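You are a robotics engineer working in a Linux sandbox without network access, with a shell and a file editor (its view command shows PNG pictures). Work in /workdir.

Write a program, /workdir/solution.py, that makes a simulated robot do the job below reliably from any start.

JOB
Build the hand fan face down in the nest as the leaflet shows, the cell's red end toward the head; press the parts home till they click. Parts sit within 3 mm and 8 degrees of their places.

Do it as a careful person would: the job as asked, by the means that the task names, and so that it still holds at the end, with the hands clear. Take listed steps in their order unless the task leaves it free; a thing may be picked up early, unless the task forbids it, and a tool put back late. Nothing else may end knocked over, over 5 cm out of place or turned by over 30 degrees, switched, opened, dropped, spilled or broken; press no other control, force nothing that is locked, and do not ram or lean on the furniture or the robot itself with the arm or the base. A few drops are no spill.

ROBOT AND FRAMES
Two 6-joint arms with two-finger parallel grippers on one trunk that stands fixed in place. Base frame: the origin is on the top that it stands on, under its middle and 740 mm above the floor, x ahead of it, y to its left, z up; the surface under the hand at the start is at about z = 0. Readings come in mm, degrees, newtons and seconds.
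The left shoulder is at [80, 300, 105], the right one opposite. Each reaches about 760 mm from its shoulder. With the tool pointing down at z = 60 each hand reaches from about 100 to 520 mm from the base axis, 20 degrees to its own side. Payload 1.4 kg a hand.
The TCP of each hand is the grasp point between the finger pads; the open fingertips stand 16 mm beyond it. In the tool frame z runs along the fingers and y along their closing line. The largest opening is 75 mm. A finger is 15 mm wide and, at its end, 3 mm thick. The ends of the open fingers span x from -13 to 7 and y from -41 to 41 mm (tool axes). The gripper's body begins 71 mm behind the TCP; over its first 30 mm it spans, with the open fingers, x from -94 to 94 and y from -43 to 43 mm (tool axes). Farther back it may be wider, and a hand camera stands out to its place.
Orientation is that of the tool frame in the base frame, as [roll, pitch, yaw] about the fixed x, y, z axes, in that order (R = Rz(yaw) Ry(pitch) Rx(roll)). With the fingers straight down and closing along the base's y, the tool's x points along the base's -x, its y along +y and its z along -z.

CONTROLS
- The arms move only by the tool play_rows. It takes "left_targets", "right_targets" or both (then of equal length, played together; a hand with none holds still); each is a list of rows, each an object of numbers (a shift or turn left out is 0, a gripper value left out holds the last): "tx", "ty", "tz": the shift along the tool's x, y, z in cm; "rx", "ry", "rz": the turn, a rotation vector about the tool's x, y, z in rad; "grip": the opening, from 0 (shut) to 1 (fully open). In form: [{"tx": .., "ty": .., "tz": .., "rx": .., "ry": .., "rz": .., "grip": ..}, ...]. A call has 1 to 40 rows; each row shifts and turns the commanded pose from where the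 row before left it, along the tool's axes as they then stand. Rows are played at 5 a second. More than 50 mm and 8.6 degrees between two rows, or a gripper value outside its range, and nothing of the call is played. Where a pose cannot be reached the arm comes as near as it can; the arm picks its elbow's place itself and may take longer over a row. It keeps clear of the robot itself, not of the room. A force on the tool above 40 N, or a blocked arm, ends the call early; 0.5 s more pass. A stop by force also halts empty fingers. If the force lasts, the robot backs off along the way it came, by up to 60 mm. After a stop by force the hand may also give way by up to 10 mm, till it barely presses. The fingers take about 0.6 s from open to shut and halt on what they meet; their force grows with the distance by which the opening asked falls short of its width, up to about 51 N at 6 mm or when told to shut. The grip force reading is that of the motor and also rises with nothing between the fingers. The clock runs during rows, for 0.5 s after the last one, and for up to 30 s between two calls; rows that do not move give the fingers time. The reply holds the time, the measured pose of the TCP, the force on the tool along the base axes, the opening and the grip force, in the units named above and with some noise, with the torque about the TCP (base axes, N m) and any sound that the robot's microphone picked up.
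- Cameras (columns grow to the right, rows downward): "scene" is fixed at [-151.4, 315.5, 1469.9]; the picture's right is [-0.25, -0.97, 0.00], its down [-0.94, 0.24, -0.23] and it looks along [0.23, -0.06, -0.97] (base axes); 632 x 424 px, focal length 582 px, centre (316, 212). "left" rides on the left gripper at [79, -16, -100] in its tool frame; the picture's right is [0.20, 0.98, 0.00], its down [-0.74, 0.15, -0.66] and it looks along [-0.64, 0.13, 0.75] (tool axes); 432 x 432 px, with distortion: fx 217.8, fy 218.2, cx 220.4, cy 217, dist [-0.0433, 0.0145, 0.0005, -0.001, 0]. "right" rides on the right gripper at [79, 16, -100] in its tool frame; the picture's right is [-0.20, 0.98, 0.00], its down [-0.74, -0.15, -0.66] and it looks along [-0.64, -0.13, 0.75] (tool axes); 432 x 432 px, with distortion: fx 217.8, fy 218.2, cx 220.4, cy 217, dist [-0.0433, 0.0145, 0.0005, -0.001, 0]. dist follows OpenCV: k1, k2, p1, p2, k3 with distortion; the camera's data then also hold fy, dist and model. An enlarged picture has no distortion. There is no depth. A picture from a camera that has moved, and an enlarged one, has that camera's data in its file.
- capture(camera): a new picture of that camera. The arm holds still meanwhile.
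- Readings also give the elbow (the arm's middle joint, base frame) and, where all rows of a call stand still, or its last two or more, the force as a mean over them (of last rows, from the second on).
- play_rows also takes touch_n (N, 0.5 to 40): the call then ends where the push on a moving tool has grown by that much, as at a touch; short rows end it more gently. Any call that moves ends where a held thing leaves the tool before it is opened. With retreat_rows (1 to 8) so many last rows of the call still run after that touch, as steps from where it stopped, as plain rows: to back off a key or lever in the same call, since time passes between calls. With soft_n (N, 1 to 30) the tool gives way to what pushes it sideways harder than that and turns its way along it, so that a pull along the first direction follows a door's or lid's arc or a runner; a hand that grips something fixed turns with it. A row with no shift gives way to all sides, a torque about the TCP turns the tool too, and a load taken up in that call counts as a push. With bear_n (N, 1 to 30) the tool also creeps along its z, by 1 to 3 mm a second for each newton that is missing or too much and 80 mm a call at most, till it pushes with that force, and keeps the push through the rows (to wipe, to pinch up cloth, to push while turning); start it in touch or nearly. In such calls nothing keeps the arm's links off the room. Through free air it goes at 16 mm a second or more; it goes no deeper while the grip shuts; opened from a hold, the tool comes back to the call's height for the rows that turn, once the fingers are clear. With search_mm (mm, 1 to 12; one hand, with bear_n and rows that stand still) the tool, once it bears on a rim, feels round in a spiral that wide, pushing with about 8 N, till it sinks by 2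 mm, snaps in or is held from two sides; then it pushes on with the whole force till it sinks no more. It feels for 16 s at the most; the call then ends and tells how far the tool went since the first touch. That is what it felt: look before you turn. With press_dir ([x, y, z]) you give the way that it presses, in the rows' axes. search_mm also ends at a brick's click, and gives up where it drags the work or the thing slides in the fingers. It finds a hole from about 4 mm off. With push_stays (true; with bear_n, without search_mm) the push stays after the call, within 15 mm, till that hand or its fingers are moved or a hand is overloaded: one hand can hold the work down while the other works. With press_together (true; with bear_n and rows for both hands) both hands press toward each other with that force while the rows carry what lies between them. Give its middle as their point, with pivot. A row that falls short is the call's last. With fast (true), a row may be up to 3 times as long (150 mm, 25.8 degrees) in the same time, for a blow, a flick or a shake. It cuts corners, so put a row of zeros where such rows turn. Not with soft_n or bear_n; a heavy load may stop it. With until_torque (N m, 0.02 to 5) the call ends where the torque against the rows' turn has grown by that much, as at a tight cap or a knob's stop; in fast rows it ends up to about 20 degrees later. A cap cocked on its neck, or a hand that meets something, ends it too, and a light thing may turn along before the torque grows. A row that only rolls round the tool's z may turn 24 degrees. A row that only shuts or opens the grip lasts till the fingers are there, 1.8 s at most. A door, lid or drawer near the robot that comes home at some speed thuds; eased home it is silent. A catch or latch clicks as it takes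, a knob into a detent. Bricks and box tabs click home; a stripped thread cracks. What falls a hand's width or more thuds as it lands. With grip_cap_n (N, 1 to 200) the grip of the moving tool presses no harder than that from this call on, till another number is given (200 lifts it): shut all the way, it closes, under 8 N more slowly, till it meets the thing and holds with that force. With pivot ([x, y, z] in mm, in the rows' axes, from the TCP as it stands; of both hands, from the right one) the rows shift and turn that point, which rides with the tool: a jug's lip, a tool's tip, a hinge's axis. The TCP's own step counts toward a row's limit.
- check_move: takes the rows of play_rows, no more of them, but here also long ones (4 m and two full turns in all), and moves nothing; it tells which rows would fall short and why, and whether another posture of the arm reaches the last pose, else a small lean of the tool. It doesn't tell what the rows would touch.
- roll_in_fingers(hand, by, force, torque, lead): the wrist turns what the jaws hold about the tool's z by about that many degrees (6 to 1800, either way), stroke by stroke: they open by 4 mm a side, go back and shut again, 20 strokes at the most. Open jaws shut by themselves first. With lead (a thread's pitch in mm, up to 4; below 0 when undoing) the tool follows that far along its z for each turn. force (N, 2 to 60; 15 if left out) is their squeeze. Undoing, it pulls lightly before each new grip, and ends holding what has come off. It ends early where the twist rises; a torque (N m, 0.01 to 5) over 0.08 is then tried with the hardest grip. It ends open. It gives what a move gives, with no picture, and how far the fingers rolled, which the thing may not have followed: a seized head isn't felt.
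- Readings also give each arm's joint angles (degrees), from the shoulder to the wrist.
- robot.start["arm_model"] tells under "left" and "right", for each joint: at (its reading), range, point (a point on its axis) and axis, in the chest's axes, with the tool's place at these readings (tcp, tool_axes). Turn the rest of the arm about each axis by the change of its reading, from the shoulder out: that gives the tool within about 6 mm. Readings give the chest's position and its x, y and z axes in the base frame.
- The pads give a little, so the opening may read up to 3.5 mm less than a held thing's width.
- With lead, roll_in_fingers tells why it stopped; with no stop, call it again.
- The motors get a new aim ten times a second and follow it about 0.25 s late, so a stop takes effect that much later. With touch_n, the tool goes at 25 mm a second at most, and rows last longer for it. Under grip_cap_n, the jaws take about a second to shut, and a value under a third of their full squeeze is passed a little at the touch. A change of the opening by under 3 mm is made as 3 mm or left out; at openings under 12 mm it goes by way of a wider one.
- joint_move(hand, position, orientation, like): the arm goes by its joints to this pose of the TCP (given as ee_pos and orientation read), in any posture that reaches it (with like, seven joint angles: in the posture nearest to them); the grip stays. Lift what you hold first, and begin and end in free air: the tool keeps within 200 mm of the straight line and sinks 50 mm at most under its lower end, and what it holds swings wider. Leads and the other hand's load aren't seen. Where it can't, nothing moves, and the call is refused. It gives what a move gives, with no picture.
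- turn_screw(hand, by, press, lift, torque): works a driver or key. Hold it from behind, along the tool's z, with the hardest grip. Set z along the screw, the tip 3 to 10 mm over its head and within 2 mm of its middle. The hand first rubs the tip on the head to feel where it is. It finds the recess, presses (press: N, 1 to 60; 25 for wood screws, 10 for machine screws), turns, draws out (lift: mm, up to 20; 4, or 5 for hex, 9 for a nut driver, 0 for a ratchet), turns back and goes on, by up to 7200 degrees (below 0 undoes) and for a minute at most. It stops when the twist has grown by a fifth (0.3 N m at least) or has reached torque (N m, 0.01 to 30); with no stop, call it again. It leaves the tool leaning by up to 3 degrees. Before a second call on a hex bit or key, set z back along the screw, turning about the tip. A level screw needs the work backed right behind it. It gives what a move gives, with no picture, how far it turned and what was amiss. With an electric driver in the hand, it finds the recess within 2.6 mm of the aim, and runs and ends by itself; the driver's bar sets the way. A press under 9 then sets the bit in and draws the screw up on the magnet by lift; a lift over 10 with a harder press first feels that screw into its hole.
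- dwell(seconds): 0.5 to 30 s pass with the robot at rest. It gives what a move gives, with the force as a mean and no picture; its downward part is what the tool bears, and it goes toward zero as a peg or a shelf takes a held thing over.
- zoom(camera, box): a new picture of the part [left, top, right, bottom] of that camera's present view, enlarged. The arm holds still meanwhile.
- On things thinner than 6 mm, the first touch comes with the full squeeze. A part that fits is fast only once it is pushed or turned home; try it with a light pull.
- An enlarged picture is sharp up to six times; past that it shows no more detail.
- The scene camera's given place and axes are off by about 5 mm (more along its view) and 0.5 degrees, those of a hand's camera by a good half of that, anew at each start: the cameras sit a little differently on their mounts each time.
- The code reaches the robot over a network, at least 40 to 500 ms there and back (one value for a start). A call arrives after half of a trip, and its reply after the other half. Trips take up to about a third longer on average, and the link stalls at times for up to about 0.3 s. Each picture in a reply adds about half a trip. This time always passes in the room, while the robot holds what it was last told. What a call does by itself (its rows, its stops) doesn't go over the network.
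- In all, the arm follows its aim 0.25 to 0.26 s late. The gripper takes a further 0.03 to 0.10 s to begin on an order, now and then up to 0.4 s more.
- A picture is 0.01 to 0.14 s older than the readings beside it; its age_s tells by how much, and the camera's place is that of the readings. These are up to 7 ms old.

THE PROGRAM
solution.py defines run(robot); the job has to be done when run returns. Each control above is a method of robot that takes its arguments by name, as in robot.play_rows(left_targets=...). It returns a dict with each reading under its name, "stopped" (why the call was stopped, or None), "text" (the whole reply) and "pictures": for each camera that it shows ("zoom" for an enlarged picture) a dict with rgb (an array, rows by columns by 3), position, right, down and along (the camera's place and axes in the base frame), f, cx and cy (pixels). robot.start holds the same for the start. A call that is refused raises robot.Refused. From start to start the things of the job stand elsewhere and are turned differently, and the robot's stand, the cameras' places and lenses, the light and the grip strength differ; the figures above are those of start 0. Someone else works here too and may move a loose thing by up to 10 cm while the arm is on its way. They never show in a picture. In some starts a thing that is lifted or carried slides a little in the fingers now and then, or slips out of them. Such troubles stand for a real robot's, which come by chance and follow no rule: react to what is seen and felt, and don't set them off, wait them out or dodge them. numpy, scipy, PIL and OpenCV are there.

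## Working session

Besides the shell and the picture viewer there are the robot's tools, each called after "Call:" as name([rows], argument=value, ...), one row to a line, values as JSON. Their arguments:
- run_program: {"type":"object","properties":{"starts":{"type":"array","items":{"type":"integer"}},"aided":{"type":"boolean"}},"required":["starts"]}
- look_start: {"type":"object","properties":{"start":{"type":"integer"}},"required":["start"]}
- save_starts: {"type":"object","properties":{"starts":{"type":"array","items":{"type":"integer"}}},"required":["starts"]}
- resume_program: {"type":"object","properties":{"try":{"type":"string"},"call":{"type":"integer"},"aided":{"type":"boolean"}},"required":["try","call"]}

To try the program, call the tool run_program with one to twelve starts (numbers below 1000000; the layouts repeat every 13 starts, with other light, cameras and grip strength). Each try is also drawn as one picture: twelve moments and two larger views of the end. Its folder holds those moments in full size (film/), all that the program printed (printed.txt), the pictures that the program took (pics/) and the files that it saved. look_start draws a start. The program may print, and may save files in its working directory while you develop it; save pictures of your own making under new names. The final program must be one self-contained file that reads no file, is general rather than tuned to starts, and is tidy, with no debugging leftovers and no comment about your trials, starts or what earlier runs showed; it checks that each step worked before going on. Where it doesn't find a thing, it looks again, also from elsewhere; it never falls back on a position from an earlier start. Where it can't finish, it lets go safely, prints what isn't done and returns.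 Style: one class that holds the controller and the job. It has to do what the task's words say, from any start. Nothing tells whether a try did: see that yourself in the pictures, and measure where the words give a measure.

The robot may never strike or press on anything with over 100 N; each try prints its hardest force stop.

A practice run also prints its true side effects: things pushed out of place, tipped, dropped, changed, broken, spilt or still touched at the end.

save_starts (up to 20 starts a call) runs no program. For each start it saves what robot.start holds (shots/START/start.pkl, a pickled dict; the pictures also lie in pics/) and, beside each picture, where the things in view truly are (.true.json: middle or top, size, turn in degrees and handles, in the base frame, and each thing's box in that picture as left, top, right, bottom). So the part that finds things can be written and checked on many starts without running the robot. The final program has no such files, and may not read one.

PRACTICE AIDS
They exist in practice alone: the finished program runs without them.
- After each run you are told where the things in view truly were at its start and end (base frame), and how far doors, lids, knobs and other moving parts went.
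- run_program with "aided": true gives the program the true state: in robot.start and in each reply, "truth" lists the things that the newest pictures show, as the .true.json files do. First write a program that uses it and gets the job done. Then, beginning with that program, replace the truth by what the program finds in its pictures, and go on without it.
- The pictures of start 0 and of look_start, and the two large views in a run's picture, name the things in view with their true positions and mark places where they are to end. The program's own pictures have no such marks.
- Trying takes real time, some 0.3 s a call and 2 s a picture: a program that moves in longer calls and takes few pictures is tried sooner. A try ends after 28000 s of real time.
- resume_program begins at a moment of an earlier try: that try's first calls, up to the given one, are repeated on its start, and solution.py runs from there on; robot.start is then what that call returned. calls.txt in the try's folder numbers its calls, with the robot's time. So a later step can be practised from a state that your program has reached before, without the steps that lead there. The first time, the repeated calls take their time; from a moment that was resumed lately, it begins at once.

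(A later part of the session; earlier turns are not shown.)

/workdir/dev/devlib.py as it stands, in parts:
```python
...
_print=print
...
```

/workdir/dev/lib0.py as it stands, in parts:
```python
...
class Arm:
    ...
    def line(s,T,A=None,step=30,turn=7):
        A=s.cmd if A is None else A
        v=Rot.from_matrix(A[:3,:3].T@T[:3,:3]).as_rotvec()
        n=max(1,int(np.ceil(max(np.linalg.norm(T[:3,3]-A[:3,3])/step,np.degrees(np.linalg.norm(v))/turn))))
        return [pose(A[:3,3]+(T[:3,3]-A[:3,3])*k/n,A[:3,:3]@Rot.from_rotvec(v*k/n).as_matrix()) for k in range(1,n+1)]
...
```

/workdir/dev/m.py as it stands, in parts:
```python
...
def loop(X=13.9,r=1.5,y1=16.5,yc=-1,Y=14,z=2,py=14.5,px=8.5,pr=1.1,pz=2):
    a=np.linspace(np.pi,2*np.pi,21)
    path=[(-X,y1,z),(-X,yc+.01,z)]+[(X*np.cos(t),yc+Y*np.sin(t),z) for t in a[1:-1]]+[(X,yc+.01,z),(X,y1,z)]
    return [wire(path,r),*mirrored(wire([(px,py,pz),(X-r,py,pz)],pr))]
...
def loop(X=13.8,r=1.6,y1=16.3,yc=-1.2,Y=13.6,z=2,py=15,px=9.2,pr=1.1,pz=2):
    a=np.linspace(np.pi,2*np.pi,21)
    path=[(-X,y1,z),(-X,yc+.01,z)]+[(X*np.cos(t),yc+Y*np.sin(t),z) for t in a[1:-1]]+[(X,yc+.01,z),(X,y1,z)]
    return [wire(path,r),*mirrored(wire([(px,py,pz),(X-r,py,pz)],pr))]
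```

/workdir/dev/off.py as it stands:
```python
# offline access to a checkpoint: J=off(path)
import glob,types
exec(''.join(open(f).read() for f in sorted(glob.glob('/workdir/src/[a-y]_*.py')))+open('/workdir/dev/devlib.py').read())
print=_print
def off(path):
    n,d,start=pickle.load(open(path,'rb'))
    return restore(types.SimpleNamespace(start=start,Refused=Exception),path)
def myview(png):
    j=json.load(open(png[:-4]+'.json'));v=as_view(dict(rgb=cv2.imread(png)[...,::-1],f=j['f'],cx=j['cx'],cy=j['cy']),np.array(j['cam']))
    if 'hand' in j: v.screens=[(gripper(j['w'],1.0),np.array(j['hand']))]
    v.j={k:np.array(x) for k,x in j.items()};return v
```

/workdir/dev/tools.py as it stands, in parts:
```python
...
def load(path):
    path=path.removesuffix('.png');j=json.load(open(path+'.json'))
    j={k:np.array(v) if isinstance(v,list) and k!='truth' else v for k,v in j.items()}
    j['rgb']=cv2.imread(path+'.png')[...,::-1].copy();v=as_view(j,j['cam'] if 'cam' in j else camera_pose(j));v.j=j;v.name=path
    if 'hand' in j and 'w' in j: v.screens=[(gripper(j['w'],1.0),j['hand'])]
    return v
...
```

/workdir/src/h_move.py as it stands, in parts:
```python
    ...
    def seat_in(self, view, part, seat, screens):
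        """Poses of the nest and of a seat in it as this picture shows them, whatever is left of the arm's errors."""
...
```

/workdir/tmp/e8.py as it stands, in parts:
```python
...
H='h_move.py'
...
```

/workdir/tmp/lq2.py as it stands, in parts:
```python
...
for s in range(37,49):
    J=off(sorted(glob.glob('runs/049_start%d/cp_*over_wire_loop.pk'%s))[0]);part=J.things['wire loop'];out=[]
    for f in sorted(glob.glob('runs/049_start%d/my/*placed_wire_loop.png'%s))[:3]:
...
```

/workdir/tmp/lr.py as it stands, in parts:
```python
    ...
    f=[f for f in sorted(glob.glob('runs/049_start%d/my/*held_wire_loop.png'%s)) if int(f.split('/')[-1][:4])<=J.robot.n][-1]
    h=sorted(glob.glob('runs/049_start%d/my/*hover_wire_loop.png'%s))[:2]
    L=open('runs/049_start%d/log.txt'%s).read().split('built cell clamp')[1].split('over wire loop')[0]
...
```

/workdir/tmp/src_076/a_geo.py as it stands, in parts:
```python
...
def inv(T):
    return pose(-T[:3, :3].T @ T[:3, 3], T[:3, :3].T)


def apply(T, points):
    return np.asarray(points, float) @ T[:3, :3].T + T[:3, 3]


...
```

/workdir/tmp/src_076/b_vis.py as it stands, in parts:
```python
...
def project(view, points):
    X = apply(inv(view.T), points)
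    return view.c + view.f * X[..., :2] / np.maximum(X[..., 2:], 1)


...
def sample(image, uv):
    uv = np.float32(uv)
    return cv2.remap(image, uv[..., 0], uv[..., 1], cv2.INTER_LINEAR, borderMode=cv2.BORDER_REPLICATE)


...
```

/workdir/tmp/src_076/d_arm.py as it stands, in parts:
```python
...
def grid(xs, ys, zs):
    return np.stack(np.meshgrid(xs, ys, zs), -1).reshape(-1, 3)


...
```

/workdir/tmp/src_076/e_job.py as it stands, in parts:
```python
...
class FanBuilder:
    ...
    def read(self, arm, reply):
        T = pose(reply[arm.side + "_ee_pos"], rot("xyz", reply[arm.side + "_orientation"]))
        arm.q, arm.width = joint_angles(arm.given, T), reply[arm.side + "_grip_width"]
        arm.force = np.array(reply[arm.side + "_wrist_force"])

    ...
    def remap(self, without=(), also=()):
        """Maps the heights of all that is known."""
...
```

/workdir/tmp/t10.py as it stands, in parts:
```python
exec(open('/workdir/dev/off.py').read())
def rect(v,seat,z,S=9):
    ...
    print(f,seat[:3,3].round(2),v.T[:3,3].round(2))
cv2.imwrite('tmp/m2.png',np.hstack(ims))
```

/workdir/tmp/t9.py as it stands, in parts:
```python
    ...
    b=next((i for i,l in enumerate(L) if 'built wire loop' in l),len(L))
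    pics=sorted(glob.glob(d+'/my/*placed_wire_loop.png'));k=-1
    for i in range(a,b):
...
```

```bash
cd /workdir; cat > tmp/t11.py <<'E'
exec(open('/workdir/dev/off.py').read())
def rect(v,seat,z,S=9):
    xs,ys=np.meshgrid(np.arange(-16,16,1/S),np.arange(28,7,-1/S))
    uv=project(v,apply(seat,np.stack([xs,ys,0*xs+z],-1).reshape(-1,3))).reshape(*xs.shape,2).astype(np.float32)
    im=cv2.remap(np.ascontiguousarray(v.rgb[...,::-1]),uv[...,0],uv[...,1],cv2.INTER_CUBIC)
    im=np.uint8(np.clip(im*(200/np.percentile(im,90)),0,255))
    for y in (16.63,13.7,10.75): cv2.line(im,(S*13,int((28-y)*S)),(S*19,int((28-y)*S)),(0,0,255),1)
    return im
print=lambda *a,**k:None
ims=[]
for d in sorted(glob.glob('runs/062_*')+glob.glob('runs/076_*')):
    cps=sorted(glob.glob(d+'/cp_*over_wire_loop.pk'))
    if not cps: continue
    J=off(cps[0]);arm=[a for a in J.arms if a.load][0];L=arm.load
    f=sorted(glob.glob(d+'/my/*hover_wire_loop.png'))[1]
    v=myview(f);H=v.j['hand']
    nest_,seat=J.seat_in(v,L.part,L.seat,[(L.part.shape,H@L.pose)])
    im=rect(v,seat,4.3);cv2.putText(im,d[-2:]+' '+f.split('/')[-1][:4],(90,14),0,.5,(0,255,255),1);ims.append(im)
n=6;ims+=[ims[0]*0]*(-len(ims)%n)
cv2.imwrite('tmp/m2.png',np.vstack([np.hstack(ims[k:k+n]) for k in range(0,len(ims),n)]))
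E
python3 tmp/t11.py
```

```text
(no output)
```

View /workdir/tmp/m2.png

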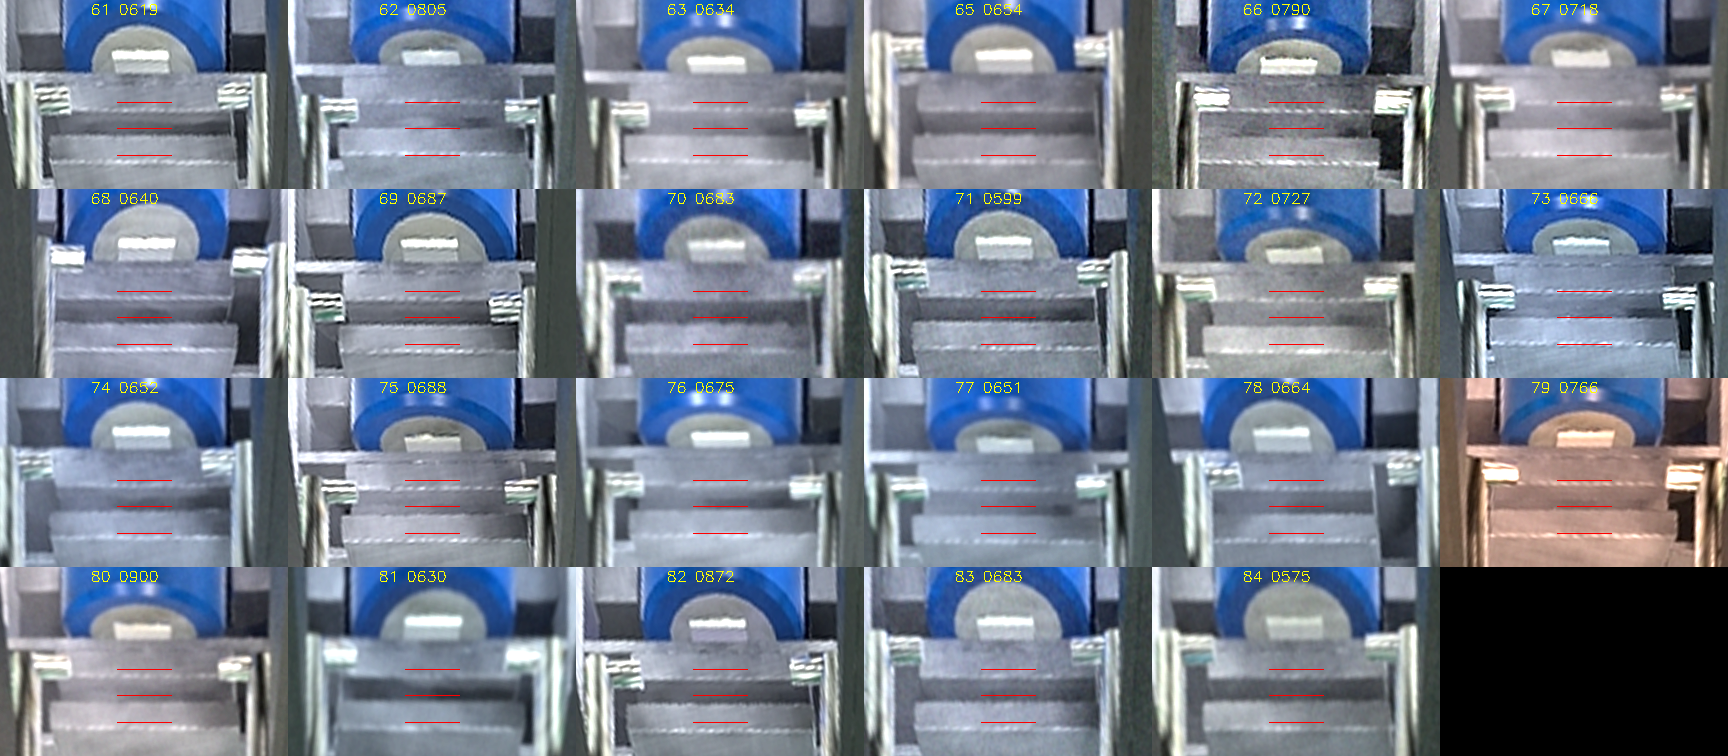

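```bash
cd /workdir; ls runs/076_start76/ov | grep loop | head -4; python3 - <<'E'
import cv2,numpy as np,glob
f=sorted(glob.glob('runs/076_start76/ov/*loop.jpg'))
a=cv2.imread([x for x in f if 'hover' in x][1]);b=cv2.imread([x for x in f if 'placed' in x][0])
print(a.shape,b.shape)
cv2.imwrite('tmp/m2.png',np.hstack([a,b]))
E
```

```text
0672_hover_wire_loop.jpg
0675_hover_wire_loop.jpg
0688_lowered_wire_loop.jpg
0695_placed_wire_loop.jpg
(648, 648, 3) (648, 648, 3)
```

View /workdir/tmp/m2.png

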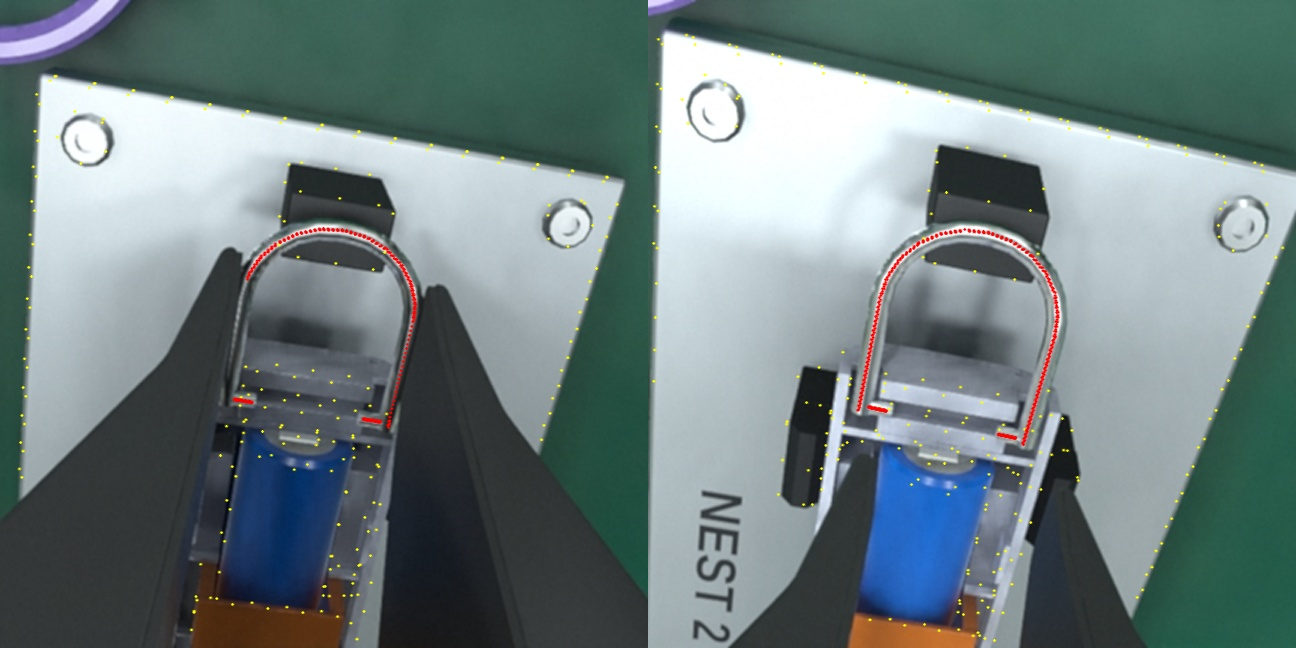

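```bash
cd /workdir; sed -n '1,/^def fit/p' src/b_vis.py; sed -n '/^def likelier/,$p' src/b_vis.py
```

```text
def solid(meshes, plain=()):
    """Meshes joined into one shape, with the edges that a camera can see; those of plain meshes are left out."""
    marked, meshes = len(meshes), [*meshes, *plain]
    starts = np.cumsum([0] + [len(V) for V, _ in meshes])
    V = np.vstack([V for V, _ in meshes])
    F = np.vstack([F + s for (_, F), s in zip(meshes, starts)])
    a, b, c = V[F].transpose(1, 0, 2)
    normal = unit(np.cross(b - a, c - a))
    sides = np.sort(F[:, [0, 1, 1, 2, 2, 0]].reshape(-1, 2), axis=1)
    order = np.lexsort(sides.T)
    edges, beside = sides[order[::2]], order.reshape(-1, 2) // 3
    bend = np.abs((normal[beside[:, 0]] * normal[beside[:, 1]]).sum(1))
    keep = (bend < 0.99995) & (edges[:, 0] < starts[marked])
    return SimpleNamespace(V=V, F=F, normal=normal, edges=edges[keep], beside=beside[keep], sharp=bend[keep] < 0.93,
                           gleam=0)


def joined(items):
    """One shape made of (shape, pose) pairs."""
    vertices, faces = (np.cumsum([0] + [len(getattr(shape, key)) for shape, _ in items]) for key in "VF")
    pieces = [(apply(T, s.V), s.F + v, s.normal @ T[:3, :3].T, s.edges + v, s.beside + f, s.sharp)
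              for (s, T), v, f in zip(items, vertices, faces)]
    names = "V", "F", "normal", "edges", "beside", "sharp"
    return SimpleNamespace(gleam=0, **{name: np.concatenate(piece) for name, piece in zip(names, zip(*pieces))})


def facing(shape, eye):
    return ((eye - shape.V[shape.F[:, 0]]) * shape.normal).sum(1) > 0


def hides(shape, eye, points):
    """Which of the points lie behind the shape as seen from the eye."""
    a, b, c = (shape.V[shape.F[facing(shape, eye)]] - eye).transpose(1, 0, 2)
    volume = (a * np.cross(b, c)).sum(1)[:, None]
    rays = (points - eye).astype(np.float32)
    u, v, w = (rays @ (np.cross(p, q) / volume).T.astype(np.float32) for p, q in ((b, c), (c, a), (a, b)))
    beyond = 1 + 0.25 / np.linalg.norm(rays, axis=1, keepdims=True)
    return ((np.minimum(np.minimum(u, v), w) > 0) & (u + v + w > beyond)).any(1)


def outline(shape, eye, count):
    """Evenly spread points on the visible edges, as edge numbers and shares of their length."""
    front = facing(shape, eye)[shape.beside]
    seen = np.flatnonzero((front[:, 0] != front[:, 1]) | (shape.sharp & front[:, 0]))
    a, b = shape.V[shape.edges[seen]].transpose(1, 0, 2)
    length = np.linalg.norm(np.cross(b - a, unit(a - eye)), axis=1) + 1e-6
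    ends = np.cumsum(length)
    marks = (np.arange(count) + 0.5) * ends[-1] / count
    k = np.searchsorted(ends, marks)
    edge, share = seen[k], 1 - (ends[k] - marks) / length[k]
    free = ~hides(shape, eye, on_edges(shape, edge, share)[0])
    return edge[free], share[free]


def on_edges(shape, edge, share):
    a, b = shape.V[shape.edges[edge]].transpose(1, 0, 2)
    return a + share[:, None] * (b - a), unit(b - a)


# ---------------------------------------------------------------- pictures


def camera_pose(picture):
    axes = np.c_[picture["right"], picture["down"], picture["along"]]
    return pose(picture["position"], Rotation.from_matrix(axes).as_matrix())


def as_view(picture, T):
    """A picture without distortion, taken from the camera pose T."""
    rgb = picture["rgb"]
    return SimpleNamespace(T=T, rgb=rgb, f=picture["f"], c=np.array([picture["cx"], picture["cy"]]) - 0.5,
                           size=np.array(rgb.shape[1::-1]), smooth=cv2.GaussianBlur(np.float32(rgb), (0, 0), 0.7),
                           screens=[], responses={}, ignored=np.zeros(rgb.shape[:2], np.float32))


def project(view, points):
    X = apply(inv(view.T), points)
    return view.c + view.f * X[..., :2] / np.maximum(X[..., 2:], 1)


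def inside(view, uv, margin=3):
    return ((uv > margin) & (uv < view.size - 1 - margin)).all(-1)


def ground(view, uv, height=0):
    """Where the rays through these pixels meet a level plane."""
    rays = np.insert((np.asarray(uv) - view.c) / view.f, 2, 1, axis=-1) @ view.T[:3, :3].T
    return view.T[:3, 3] + rays * (height - view.T[2, 3]) / np.minimum(rays[..., 2:], -1e-3)


def sample(image, uv):
    uv = np.float32(uv)
    return cv2.remap(image, uv[..., 0], uv[..., 1], cv2.INTER_LINEAR, borderMode=cv2.BORDER_REPLICATE)


def pixels_per_mm(view, point):
    return view.f / max(apply(inv(view.T), point)[2], 1)


def unscreened(view, X, screens=()):
    """Which points are in the picture and behind none of the (shape, pose) screens."""
    uv = project(view, X).clip(-9, 9999)
    keep = inside(view, uv) & (sample(view.ignored, uv[None])[0] < 0.5 if len(X) else True)
    for screen, S in [*view.screens, *screens]:
        keep[keep] = ~hides(screen, apply(inv(S), view.T[:3, 3]), apply(inv(S), X[keep]))
    return keep


def visible(view, shape, T, screens, count):
    edge, share = outline(shape, apply(inv(T), view.T[:3, 3]), count)
    keep = unscreened(view, apply(T, on_edges(shape, edge, share)[0]), screens)
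    return edge[keep], share[keep]


def silhouette(view, shape, T):
    """Mask of the pixels that the shape covers."""
    mask = np.zeros(view.size[::-1], np.uint8)
    corners = apply(T, shape.V)[shape.F[facing(shape, apply(inv(T), view.T[:3, 3]))]]
    corners = corners[(apply(inv(view.T), corners)[..., 2] > 5).all(1)]
    for triangle in np.rint(project(view, corners)).astype(np.int32):
        cv2.fillConvexPoly(mask, triangle, 1)
    return mask


def ignoring(view, things):
    """The view with the edges of these (shape, pose) pairs left out of all fits."""
    ignored = np.zeros_like(view.ignored)
    for shape, T in things:
        X = apply(T, on_edges(shape, *visible(view, shape, T, (), 5000))[0])
        for u, v in np.rint(project(view, X)).astype(int):
            cv2.circle(ignored, (u, v), 2, 1, -1)
    return SimpleNamespace(**{**vars(view), "ignored": ignored, "responses": {}})


def green(view, clearly=0.07):
    r, g, b = view.smooth.transpose(2, 0, 1)
    return ((g - r) / (g + r + 10) > clearly) & (g > 0.95 * b)


def screened(view):
    """Mask of the pixels that the view's own hand covers."""
    mask = np.zeros(view.size[::-1], np.uint8)
    for shape, T in view.screens:
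        mask |= silhouette(view, shape, T)
    return mask


def red(r, g, b):
    return r - max(g, b) > 0.1 * (r + g + b + 30)


def pale(r, g, b):
    return min(r, g, b) > 85


def tinted(view, part, T):
    """Whether a part at T shows the colour that marks it."""
    if part.tint is None:
        return True
    test, *points = part.tint
    colours = sample(view.smooth, project(view, apply(T, points))[None])[0]
    return sum(test(*colour) for colour in colours) > len(points) / 2


def lines(view, X, along):
    """Pixels of edge points and the normals of the edges there."""
    uv = project(view, X)
    t = unit(project(view, X + 0.1 * along) - uv)
    return uv, np.stack([-t[..., 1], t[..., 0]], -1)


def match(view, uv, normal, spread, gleam):
    """Offset along the normal to the likeliest colour step for each edge point, and how much it counts.

    With a gleam (pixels) it seeks the middle of a bright line of that half width instead."""
    reach = int(2.5 * (spread + gleam)) + 4
    s = np.arange(-reach, reach + 1)
    line = uv[:, None] + s[:, None] * normal[:, None]
    side = normal[:, None, ::-1] * [1.5, -1.5]
    colour = sum(sample(view.smooth, line + k * side) for k in (-1, 0, 1)) / 3
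    if gleam:
        g = -0.5 * gleam ** 2 * ndimage.gaussian_filter1d(colour[..., 0], gleam, order=2, mode="nearest")[:, 1:-1]
    else:
        g = np.linalg.norm(colour[:, 2:] - colour[:, :-2], axis=2) / 2
    a, b, c = g[:, :-2], g[:, 1:-1], g[:, 2:]
    at = s[2:-2] + np.clip(0.5 * (a - c) / np.minimum(a - 2 * b + c, -1e-6), -0.5, 0.5)
    faint = np.minimum(2.5 + 0.045 * colour[:, 2:-2].mean(2), 8)
    weight = ((b > a) & (b >= c) & (b > 2)) * b / (b + faint) * np.exp(-0.5 * (at / spread) ** 2)
    best = np.arange(len(uv)), weight.argmax(1)
    return at[best], weight[best]


def slopes(view, X, normal, centre):
    """How far edge points move along their normals (pixels) for a shift and a turn about the centre."""
    Y = apply(inv(view.T), X)
    g = np.c_[normal, -(normal * Y[:, :2]).sum(1) / Y[:, 2]] * view.f / Y[:, 2:] @ view.T[:3, :3].T
    return np.c_[g, np.cross(X - centre, g)]


def responses(view, shrink):
    """For eight directions, how clearly an edge of that direction passes each pixel of a smaller copy."""
    if shrink not in view.responses:
        small = cv2.resize(view.smooth, None, fx=1 / shrink, fy=1 / shrink, interpolation=cv2.INTER_AREA)
        gx, gy = (cv2.Sobel(small, cv2.CV_32F, *d, scale=1 / 8) for d in ((1, 0), (0, 1)))
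        g = [np.linalg.norm(gx * np.float32(np.cos(a)) + gy * np.float32(np.sin(a)), axis=2)
             for a in np.arange(8) * np.pi / 8]
        heed = 1 - 0.7 * cv2.resize(view.ignored, small.shape[1::-1], interpolation=cv2.INTER_AREA)
        view.responses[shrink] = [cv2.GaussianBlur(heed * (g[k] - g[k - 4]).clip(0) / (g[k] + 6), (0, 0), 0.8)
                                  for k in range(8)]
    return view.responses[shrink]


def search(view, shape, poses, radius, cell, screens=(), keep=4):
    """The best fitting few of the poses, each shifted level by up to the radius."""
    scale = pixels_per_mm(view, poses[0][:3, 3])
    shrink = max(1, round(cell * scale))
    n = int(min(radius * scale / shrink + 1, 150))
    maps = [cv2.copyMakeBorder(m, n, n, n, n, cv2.BORDER_CONSTANT, value=float(m.mean()))
            for m in responses(view, shrink)]
    found = []
    for T in poses:
        X, along = on_edges(shape, *visible(view, shape, T, screens, 350))
        if len(X) < 15:
            continue
        X = apply(T, X)
        uv, normal = lines(view, X, along @ T[:3, :3].T)
        kinds = np.round(np.arctan2(normal[:, 1], normal[:, 0]) * 8 / np.pi).astype(int) % 8
        cells = np.clip((uv + 0.5) / shrink, 0, np.array(maps[0].shape[::-1]) - 2 * n - 1).astype(int)
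        score = sum(maps[k][v:v + 2 * n + 1, u:u + 2 * n + 1] for k, (u, v) in zip(kinds, cells)) / (len(X) + 10)
        middle = X.mean(0)
        for _ in range(2):
            _, best, _, at = cv2.minMaxLoc(score)
            cv2.circle(score, at, 3, 0, -1)
            shift = ground(view, project(view, middle) + (np.array(at) - n) * shrink, middle[2]) - middle
            found.append((best, pose(shift) @ T))
    return [T for _, T in sorted(found, key=lambda f: -f[0])[:keep]]


def spread_of(sigma, axes=np.eye(4)):
    """Covariance for deviations given in mm and degrees along and about the axes of a pose."""
    R = np.kron(np.eye(2), axes[:3, :3])
    return R @ np.diag(np.r_[sigma[:3], np.radians(sigma[3:])] ** 2) @ R.T


def fit(sights, T, sigma, reach, screens=(), expected=None, count=700, bloom=0.05):
def likelier(usual, unusual, margin):
    """The usual fit, unless the unusual one explains the picture clearly better."""
    better = unusual.met > max(0.4, usual.met + margin) and unusual.gain > 1.2 * max(usual.gain, 0) + 3
    return unusual if better else usual


def at_height(view, part, T, height):
    """The pose T moved along the line of sight till it has the given height."""
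    ray = apply(T, part.middle) - view.T[:3, 3]
    return pose(ray * (height - T[2, 3]) / ray[2]) @ T
```

```bash
cd /workdir; cat > tmp/t12.py <<'E'
exec(open('/workdir/dev/off.py').read())
print=lambda *a,**k:None
import os
if not os.path.exists('tmp/hov.pk'):
  out=[]
  for d in sorted(glob.glob('runs/055_*')+glob.glob('runs/062_*')+glob.glob('runs/076_*')):
    cps=sorted(glob.glob(d+'/cp_*over_wire_loop.pk'))
    if not cps: continue
    try: J=off(cps[0])
    except Exception as e: _print(d,e);continue
    arm=[a for a in J.arms if a.load][0];L=arm.load
    for f in sorted(glob.glob(d+'/my/*hover_wire_loop.png'))[:2]:
        v=myview(f);H=v.j['hand']
        out.append((f,J.seat_in(v,L.part,L.seat,[(L.part.shape,H@L.pose)])[1],H@L.pose))
    f=sorted(glob.glob(d+'/my/*placed_wire_loop.png'))[0];out.append((f,myview(f).j['seat'],None))
  pickle.dump(out,open('tmp/hov.pk','wb'))
out=pickle.load(open('tmp/hov.pk','rb'))
def slot_shift(view,seat):
    ys=np.arange(-4,4.01,0.05)
    P=sample(view.smooth,project(view,apply(seat,grid(np.arange(-6,6.1,.4),15.15+ys,[4.3])).reshape(-1,len(ys),3))).mean((0,2))
    g=ndimage.gaussian_filter1d(P,4,order=1)
    sc=g[58:]-g[:-58]
    k=np.argmax(sc[10:-10])+10
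    return ys[29+k],P,sc[k]/P.mean()
rows=[]
for f,seat,P_ in out:
    v=myview(f);d,P,s=slot_shift(v,seat)
    if P_ is None: _print('   placed %5.2f %.3f'%(d,s))
    else: _print(f[14:16],f[20:24],'%5.2f %.3f'%(d,s),'h %.0f'%(inv(seat)@P_)[2,3],end=' | ')
    im=np.repeat(np.uint8(np.clip(P*200/P.max(),0,255))[::-1,None],16,1);im=cv2.cvtColor(cv2.resize(im,None,fx=1,fy=2),cv2.COLOR_GRAY2BGR)
    for y in (d-1.45,d+1.45): cv2.line(im,(0,int((4-y)*40)),(4,int((4-y)*40)),(0,0,255),1)
    rows.append(im)
cv2.imwrite('tmp/m2.png',np.hstack(rows))
E
python3 tmp/t12.py
```

```text
49 0559 -1.40 0.000 h 13 | 49 0561 -1.90 0.000 h 5 |    placed  0.90 0.000
50 0587  0.70 0.000 h 14 | 50 0589  1.60 0.001 h 4 |    placed -1.50 0.000
51 0667  1.00 0.000 h 13 | 51 0669 -1.55 0.001 h 6 |    placed -1.70 0.000
53 0608 -0.60 0.000 h 12 | 53 0610 -0.65 0.000 h 5 |    placed -0.90 0.000
54 0579  0.85 0.001 h 13 | 54 0581  1.25 0.001 h 7 |    placed  0.80 0.000
55 0538  0.70 0.001 h 12 | 55 0540 -0.50 0.000 h 7 |    placed -0.65 0.000
56 0648  0.75 0.001 h 15 | 56 0650 -1.85 0.001 h 4 |    placed -0.65 0.000
57 0564  0.65 0.001 h 12 | 57 0566 -0.70 0.001 h 7 |    placed  0.75 0.001
58 0482 -0.75 0.002 h 12 | 58 0484 -0.55 0.001 h 5 |    placed  0.65 0.000
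59 0571  0.85 0.001 h 11 | 59 0573 -0.60 0.001 h 6 |    placed  1.50 0.000
60 0652  0.65 0.001 h 13 | 60 0654  0.80 0.001 h 7 |    placed  2.05 0.001
61 0616 -0.70 0.001 h 13 | 61 0619 -2.05 0.001 h 6 |    placed  0.65 0.001
62 0802 -1.20 0.000 h 12 | 62 0805 -1.00 0.001 h 6 |    placed -0.80 0.001
63 0631 -1.50 0.000 h 13 | 63 0634  1.60 0.000 h 5 |    placed  0.60 0.000
65 0651 -2.05 0.000 h 13 | 65 0654  0.90 0.000 h 6 |    placed  0.80 0.001
66 0787  1.40 0.001 h 12 | 66 0790  0.45 0.001 h 5 |    placed -1.95 0.000
67 0715 -0.15 0.000 h 12 | 67 0718  0.85 0.000 h 6 |    placed -0.80 0.000
68 0637 -0.85 0.001 h 12 | 68 0640  1.35 0.001 h 6 |    placed -1.40 0.001
69 0684 -1.90 0.001 h 13 | 69 0687 -2.05 0.001 h 4 |    placed -1.30 0.001
70 0680 -0.80 0.001 h 12 | 70 0683  0.95 0.001 h 6 |    placed  0.85 0.000
71 0596  1.90 0.000 h 13 | 71 0599  0.65 0.001 h 6 |    placed -1.45 0.000
72 0724  0.85 0.001 h 12 | 72 0727 -0.00 0.001 h 6 |    placed -0.55 0.001
73 0663 -1.20 0.001 h 13 | 73 0666 -1.30 0.001 h 5 |    placed  0.90 0.001
74 0649 -0.70 0.001 h 12 | 74 0652  0.85 0.001 h 6 |    placed  0.85 0.000
75 0685 -1.30 0.000 h 14 | 75 0688 -2.05 0.001 h 5 |    placed -1.30 0.000
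76 0672 -1.10 0.000 h 13 | 76 0675 -0.65 0.000 h 5 |    placed  0.85 0.000
77 0648 -2.05 0.001 h 11 | 77 0651 -1.95 0.000 h 7 |    placed -0.70 0.001
78 0661  0.70 0.001 h 12 | 78 0664 -1.75 0.001 h 5 |    placed -1.70 0.000
79 0763 -1.15 0.000 h 13 | 79 0766 -1.25 0.000 h 7 |    placed -1.65 0.000
80 0897  0.75 0.001 h 12 | 80 0900 -1.90 0.000 h 6 |    placed -2.00 0.000
81 0627  0.80 0.001 h 12 | 81 0630 -0.65 0.001 h 6 |    placed  0.95 0.000
82 0869 -1.70 0.000 h 12 | 82 0872 -1.75 0.000 h 5 |    placed -1.40 0.000
83 0680  0.75 0.001 h 13 | 83 0683  0.80 0.000 h 6 |    placed  0.80 0.000
84 0572 -0.75 0.001 h 10 | 84 0575 -0.70 0.001 h 7 |    placed -2.00 0.000
```

View /workdir/tmp/m2.png

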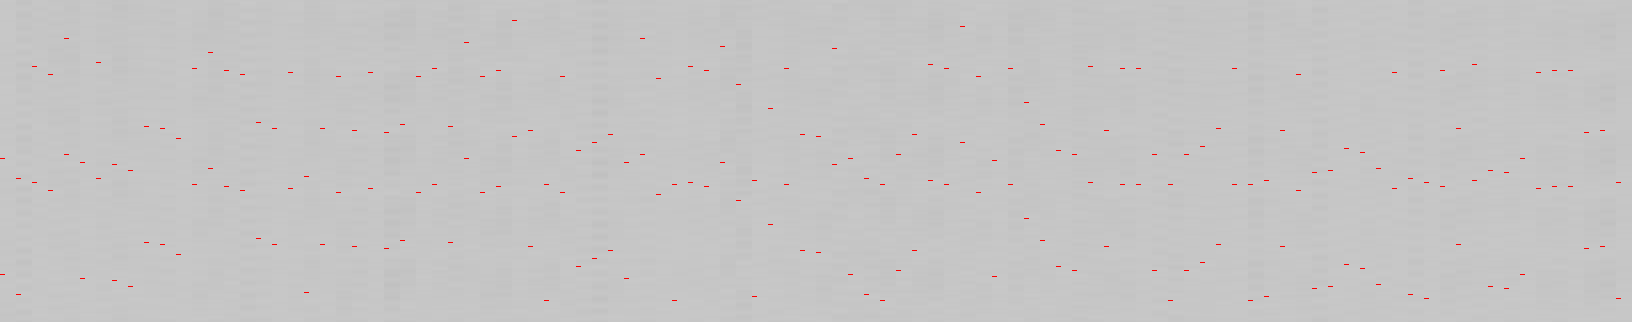

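```bash
cd /workdir; grep -n -A4 "^def grid" src/a_geo.py; sed -i 's/.reshape(-1,len(ys),3))).mean((0,2))/.reshape(len(ys),-1,3))).mean((1,2))/' tmp/t12.py; python3 tmp/t12.py
```

```text
49 0559  0.10 0.048 h 13 | 49 0561  0.15 0.042 h 5 |    placed -1.10 0.066
50 0587 -0.40 0.048 h 14 | 50 0589 -0.85 0.033 h 4 |    placed -0.05 0.072
51 0667 -0.45 0.035 h 13 | 51 0669 -0.80 0.033 h 6 |    placed -1.05 0.062
53 0608 -1.10 0.035 h 12 | 53 0610 -1.05 0.027 h 5 |    placed -0.05 0.059
54 0579 -0.10 0.053 h 13 | 54 0581 -0.35 0.037 h 7 |    placed -0.95 0.079
55 0538 -0.55 0.041 h 12 | 55 0540 -0.80 0.027 h 7 |    placed -0.05 0.055
56 0648 -0.70 0.048 h 15 | 56 0650 -0.90 0.035 h 4 |    placed -1.05 0.060
57 0564 -0.05 0.063 h 12 | 57 0566 -0.15 0.059 h 7 |    placed -1.00 0.078
58 0482 -0.75 0.073 h 12 | 58 0484 -0.85 0.053 h 5 |    placed -0.95 0.084
59 0571 -0.35 0.043 h 11 | 59 0573 -0.80 0.040 h 6 |    placed -0.05 0.087
60 0652 -0.50 0.057 h 13 | 60 0654 -0.60 0.048 h 7 |    placed -0.85 0.078
61 0616 -0.70 0.056 h 13 | 61 0619 -0.85 0.044 h 6 |    placed -0.80 0.077
62 0802 -0.00 0.036 h 12 | 62 0805 -0.05 0.027 h 6 |    placed -1.10 0.072
63 0631 -0.15 0.038 h 13 | 63 0634 -0.90 0.025 h 5 |    placed -0.90 0.064
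65 0651 -0.95 0.049 h 13 | 65 0654 -0.85 0.037 h 6 |    placed -1.00 0.068
66 0787 -1.05 0.050 h 12 | 66 0790 -1.10 0.048 h 5 |    placed -0.95 0.081
67 0715 -0.10 0.035 h 12 | 67 0718 -0.20 0.027 h 6 |    placed -1.05 0.065
68 0637 -0.65 0.057 h 12 | 68 0640 -0.75 0.044 h 6 |    placed -0.75 0.075
69 0684 -0.70 0.059 h 13 | 69 0687 -0.85 0.060 h 4 |    placed -0.90 0.083
70 0680 -0.90 0.049 h 12 | 70 0683 -0.85 0.042 h 6 |    placed -1.10 0.065
71 0596 -0.15 0.066 h 13 | 71 0599 -0.50 0.054 h 6 |    placed -0.05 0.078
72 0724 -0.65 0.039 h 12 | 72 0727 -1.10 0.031 h 6 |    placed -0.90 0.064
73 0663 -0.10 0.047 h 13 | 73 0666 -0.10 0.038 h 5 |    placed -0.85 0.086
74 0649 -0.50 0.046 h 12 | 74 0652 -0.65 0.033 h 6 |    placed -0.90 0.065
75 0685 -0.15 0.046 h 14 | 75 0688 -1.00 0.034 h 5 |    placed -1.05 0.079
76 0672 -0.05 0.043 h 13 | 76 0675 -0.50 0.029 h 5 |    placed -0.95 0.061
77 0648 -1.00 0.031 h 11 | 77 0651 -1.10 0.026 h 7 |    placed -1.15 0.062
78 0661 -0.65 0.048 h 12 | 78 0664 -0.90 0.038 h 5 |    placed -0.95 0.063
79 0763 -0.10 0.044 h 13 | 79 0766 -0.50 0.033 h 7 |    placed -0.85 0.073
80 0897 -0.30 0.038 h 12 | 80 0900 -0.85 0.026 h 6 |    placed -1.10 0.065
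81 0627 -0.40 0.051 h 12 | 81 0630 -0.75 0.048 h 6 |    placed -1.10 0.063
82 0869 -0.85 0.059 h 12 | 82 0872 -1.00 0.053 h 5 |    placed -1.05 0.075
83 0680 -0.65 0.053 h 13 | 83 0683 -0.80 0.042 h 6 |    placed -0.95 0.068
84 0572 -0.70 0.052 h 10 | 84 0575 -0.80 0.045 h 7 |    placed -1.05 0.065
```

View /workdir/tmp/m2.png

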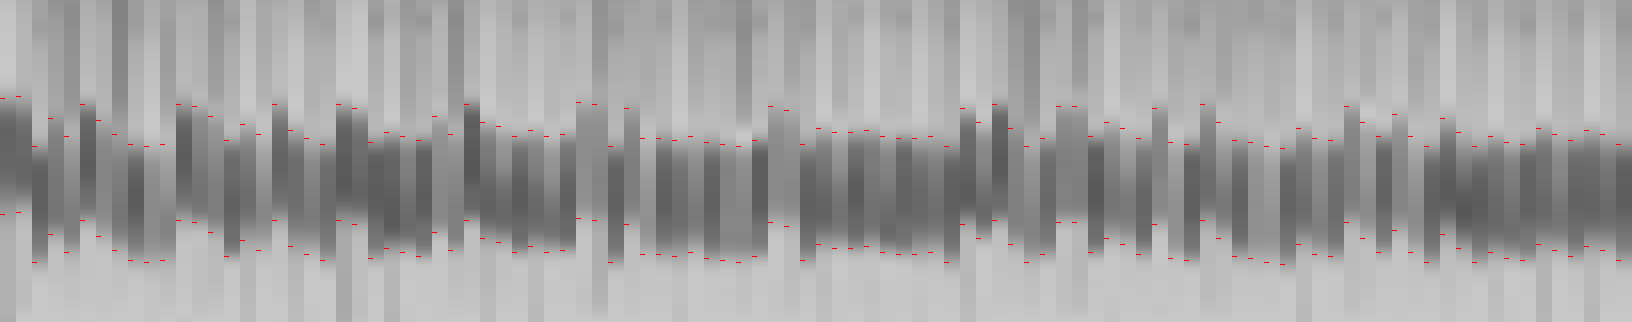

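```bash
cd /workdir; cat tmp/t9.py; cat tmp/t7.py
```

```text
exec(open('/workdir/dev/off.py').read())
import re
S=16
def rect(png):
    v=myview(png);seat=np.array(v.j['seat'])
    xs,ys=np.meshgrid(np.arange(-14,14,1/S),np.arange(21,9,-1/S))
    uv=project(v,apply(seat,np.stack([xs,ys,0*xs+4.3],-1).reshape(-1,3))).reshape(*xs.shape,2).astype(np.float32)
    return cv2.remap(np.ascontiguousarray(v.rgb[...,::-1]),uv[...,0],uv[...,1],cv2.INTER_CUBIC),apply(inv(seat),v.T[:3,3])
def edge(im,x0,x1):
    p=im[:,int((x0+14)*S):int((x1+14)*S)].mean((1,2));d=np.gradient(ndimage.gaussian_filter1d(p,1.5))
    w=int(round(2.93*S));sc=[-d[k]+d[k+w] for k in range(35,110)];k=35+int(np.argmax(sc))
    k2=k+w-4+np.argmax(d[k+w-4:k+w+5]);return k2
cases=[]
for d in sorted(sum([glob.glob('runs/%s_start*'%b) for b in ('055','062','076')],[])):
    L=open(d+'/log.txt').read().split('\n')
    try: a=next(i for i,l in enumerate(L) if l.startswith('plan wire loop'))
    except StopIteration: continue
    b=next((i for i,l in enumerate(L) if 'built wire loop' in l),len(L))
    pics=sorted(glob.glob(d+'/my/*placed_wire_loop.png'));k=-1
    for i in range(a,b):
        if L[i].startswith('  placed'): k+=1
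        if L[i].startswith('  push'):
            snap=any('snap' in x for x in L[i-3:i+3]);f=int(L[i].split()[1]);z=float(re.findall(r'\[([^]]*)\]',L[i])[0].split()[2])
            cases.append((snap,f,z,pics[k]))
tiles={True:[],False:[]}
for snap,f,z,p in cases:
    if f==29 and not snap: continue
    im,cam=rect(p);im=np.uint8(np.clip(im*(170/np.percentile(im,85)),0,255));row=[]
    for x0,x1,a,b in ((-7,-3,-12.5,-6.5),(3,7,6.5,12.5)):
        e=edge(im,x0,x1);c=im[e-75:e+12,int((a+14)*S):int((b+14)*S)].copy()
        c[75-47,:8]=c[75-47,-8:]=(0,0,255);row.append(c)
    t=np.hstack(row+[np.zeros((87,6,3),np.uint8)]);t=np.vstack([np.zeros((14,t.shape[1],3),np.uint8),t])
    cv2.putText(t,'%s %s %.1f p%.2f'%(p.split('start')[1][:2],p.split('/')[-1][:4],z,(15-cam[1])/(cam[2]-4)),(0,11),0,.4,(0,255,0) if snap else (0,160,255),1);tiles[snap].append(t)
rows=[]
for k in (True,False):
    T=tiles[k];T+=[T[0]*0]*(-len(T)%8);rows+=[np.hstack(T[i:i+8]) for i in range(0,len(T),8)]
cv2.imwrite('tmp/m.png',np.vstack(rows))
import re,glob,sys
import numpy as np
def vec(s): return [float(x) for x in s.split()]
for d in sorted(sum([glob.glob('runs/%s_start*'%b) for b in sys.argv[1:]],[])):
    L=open(d+'/log.txt').read().split('\n')
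    try: a=next(i for i,l in enumerate(L) if l.startswith('plan wire loop'))
    except StopIteration: continue
    b=next((i for i,l in enumerate(L) if 'built wire loop' in l),len(L))
    st=int(d.split('start')[1]); out=[]; plan=''
    for i in range(a,b):
        l=L[i]
        if l.startswith('plan wire'): plan=' '.join(l.split()[3:])
        if l.startswith('  lowered'): low=vec(re.findall(r'\[([^]]*)\]',l)[0]); fz=vec(re.findall(r'\[([^]]*)\]',l)[1])[2]
        if l.startswith('  placed'): pl=vec(re.findall(r'\[([^]]*)\]',l)[0])
        if l.startswith('  push'):
            o=vec(re.findall(r'\[([^]]*)\]',l)[0]); f=vec(re.findall(r'\[([^]]*)\]',l)[1])
            snap=any('snap' in x for x in L[i-3:i+3])
            print('%s L%2d %-22s low y%5.1f z%4.1f f%4.1f | placed x%5.2f y%5.2f yaw%5.1f | push %2s off %5.1f %5.1f %5.1f F %4.1f %4.1f %4.1f %s'%(d[5:],st%13,plan,low[1],low[2],fz,pl[0],pl[1],pl[5],l.split()[1],*o,*f,'SNAP' if snap else ''))
```

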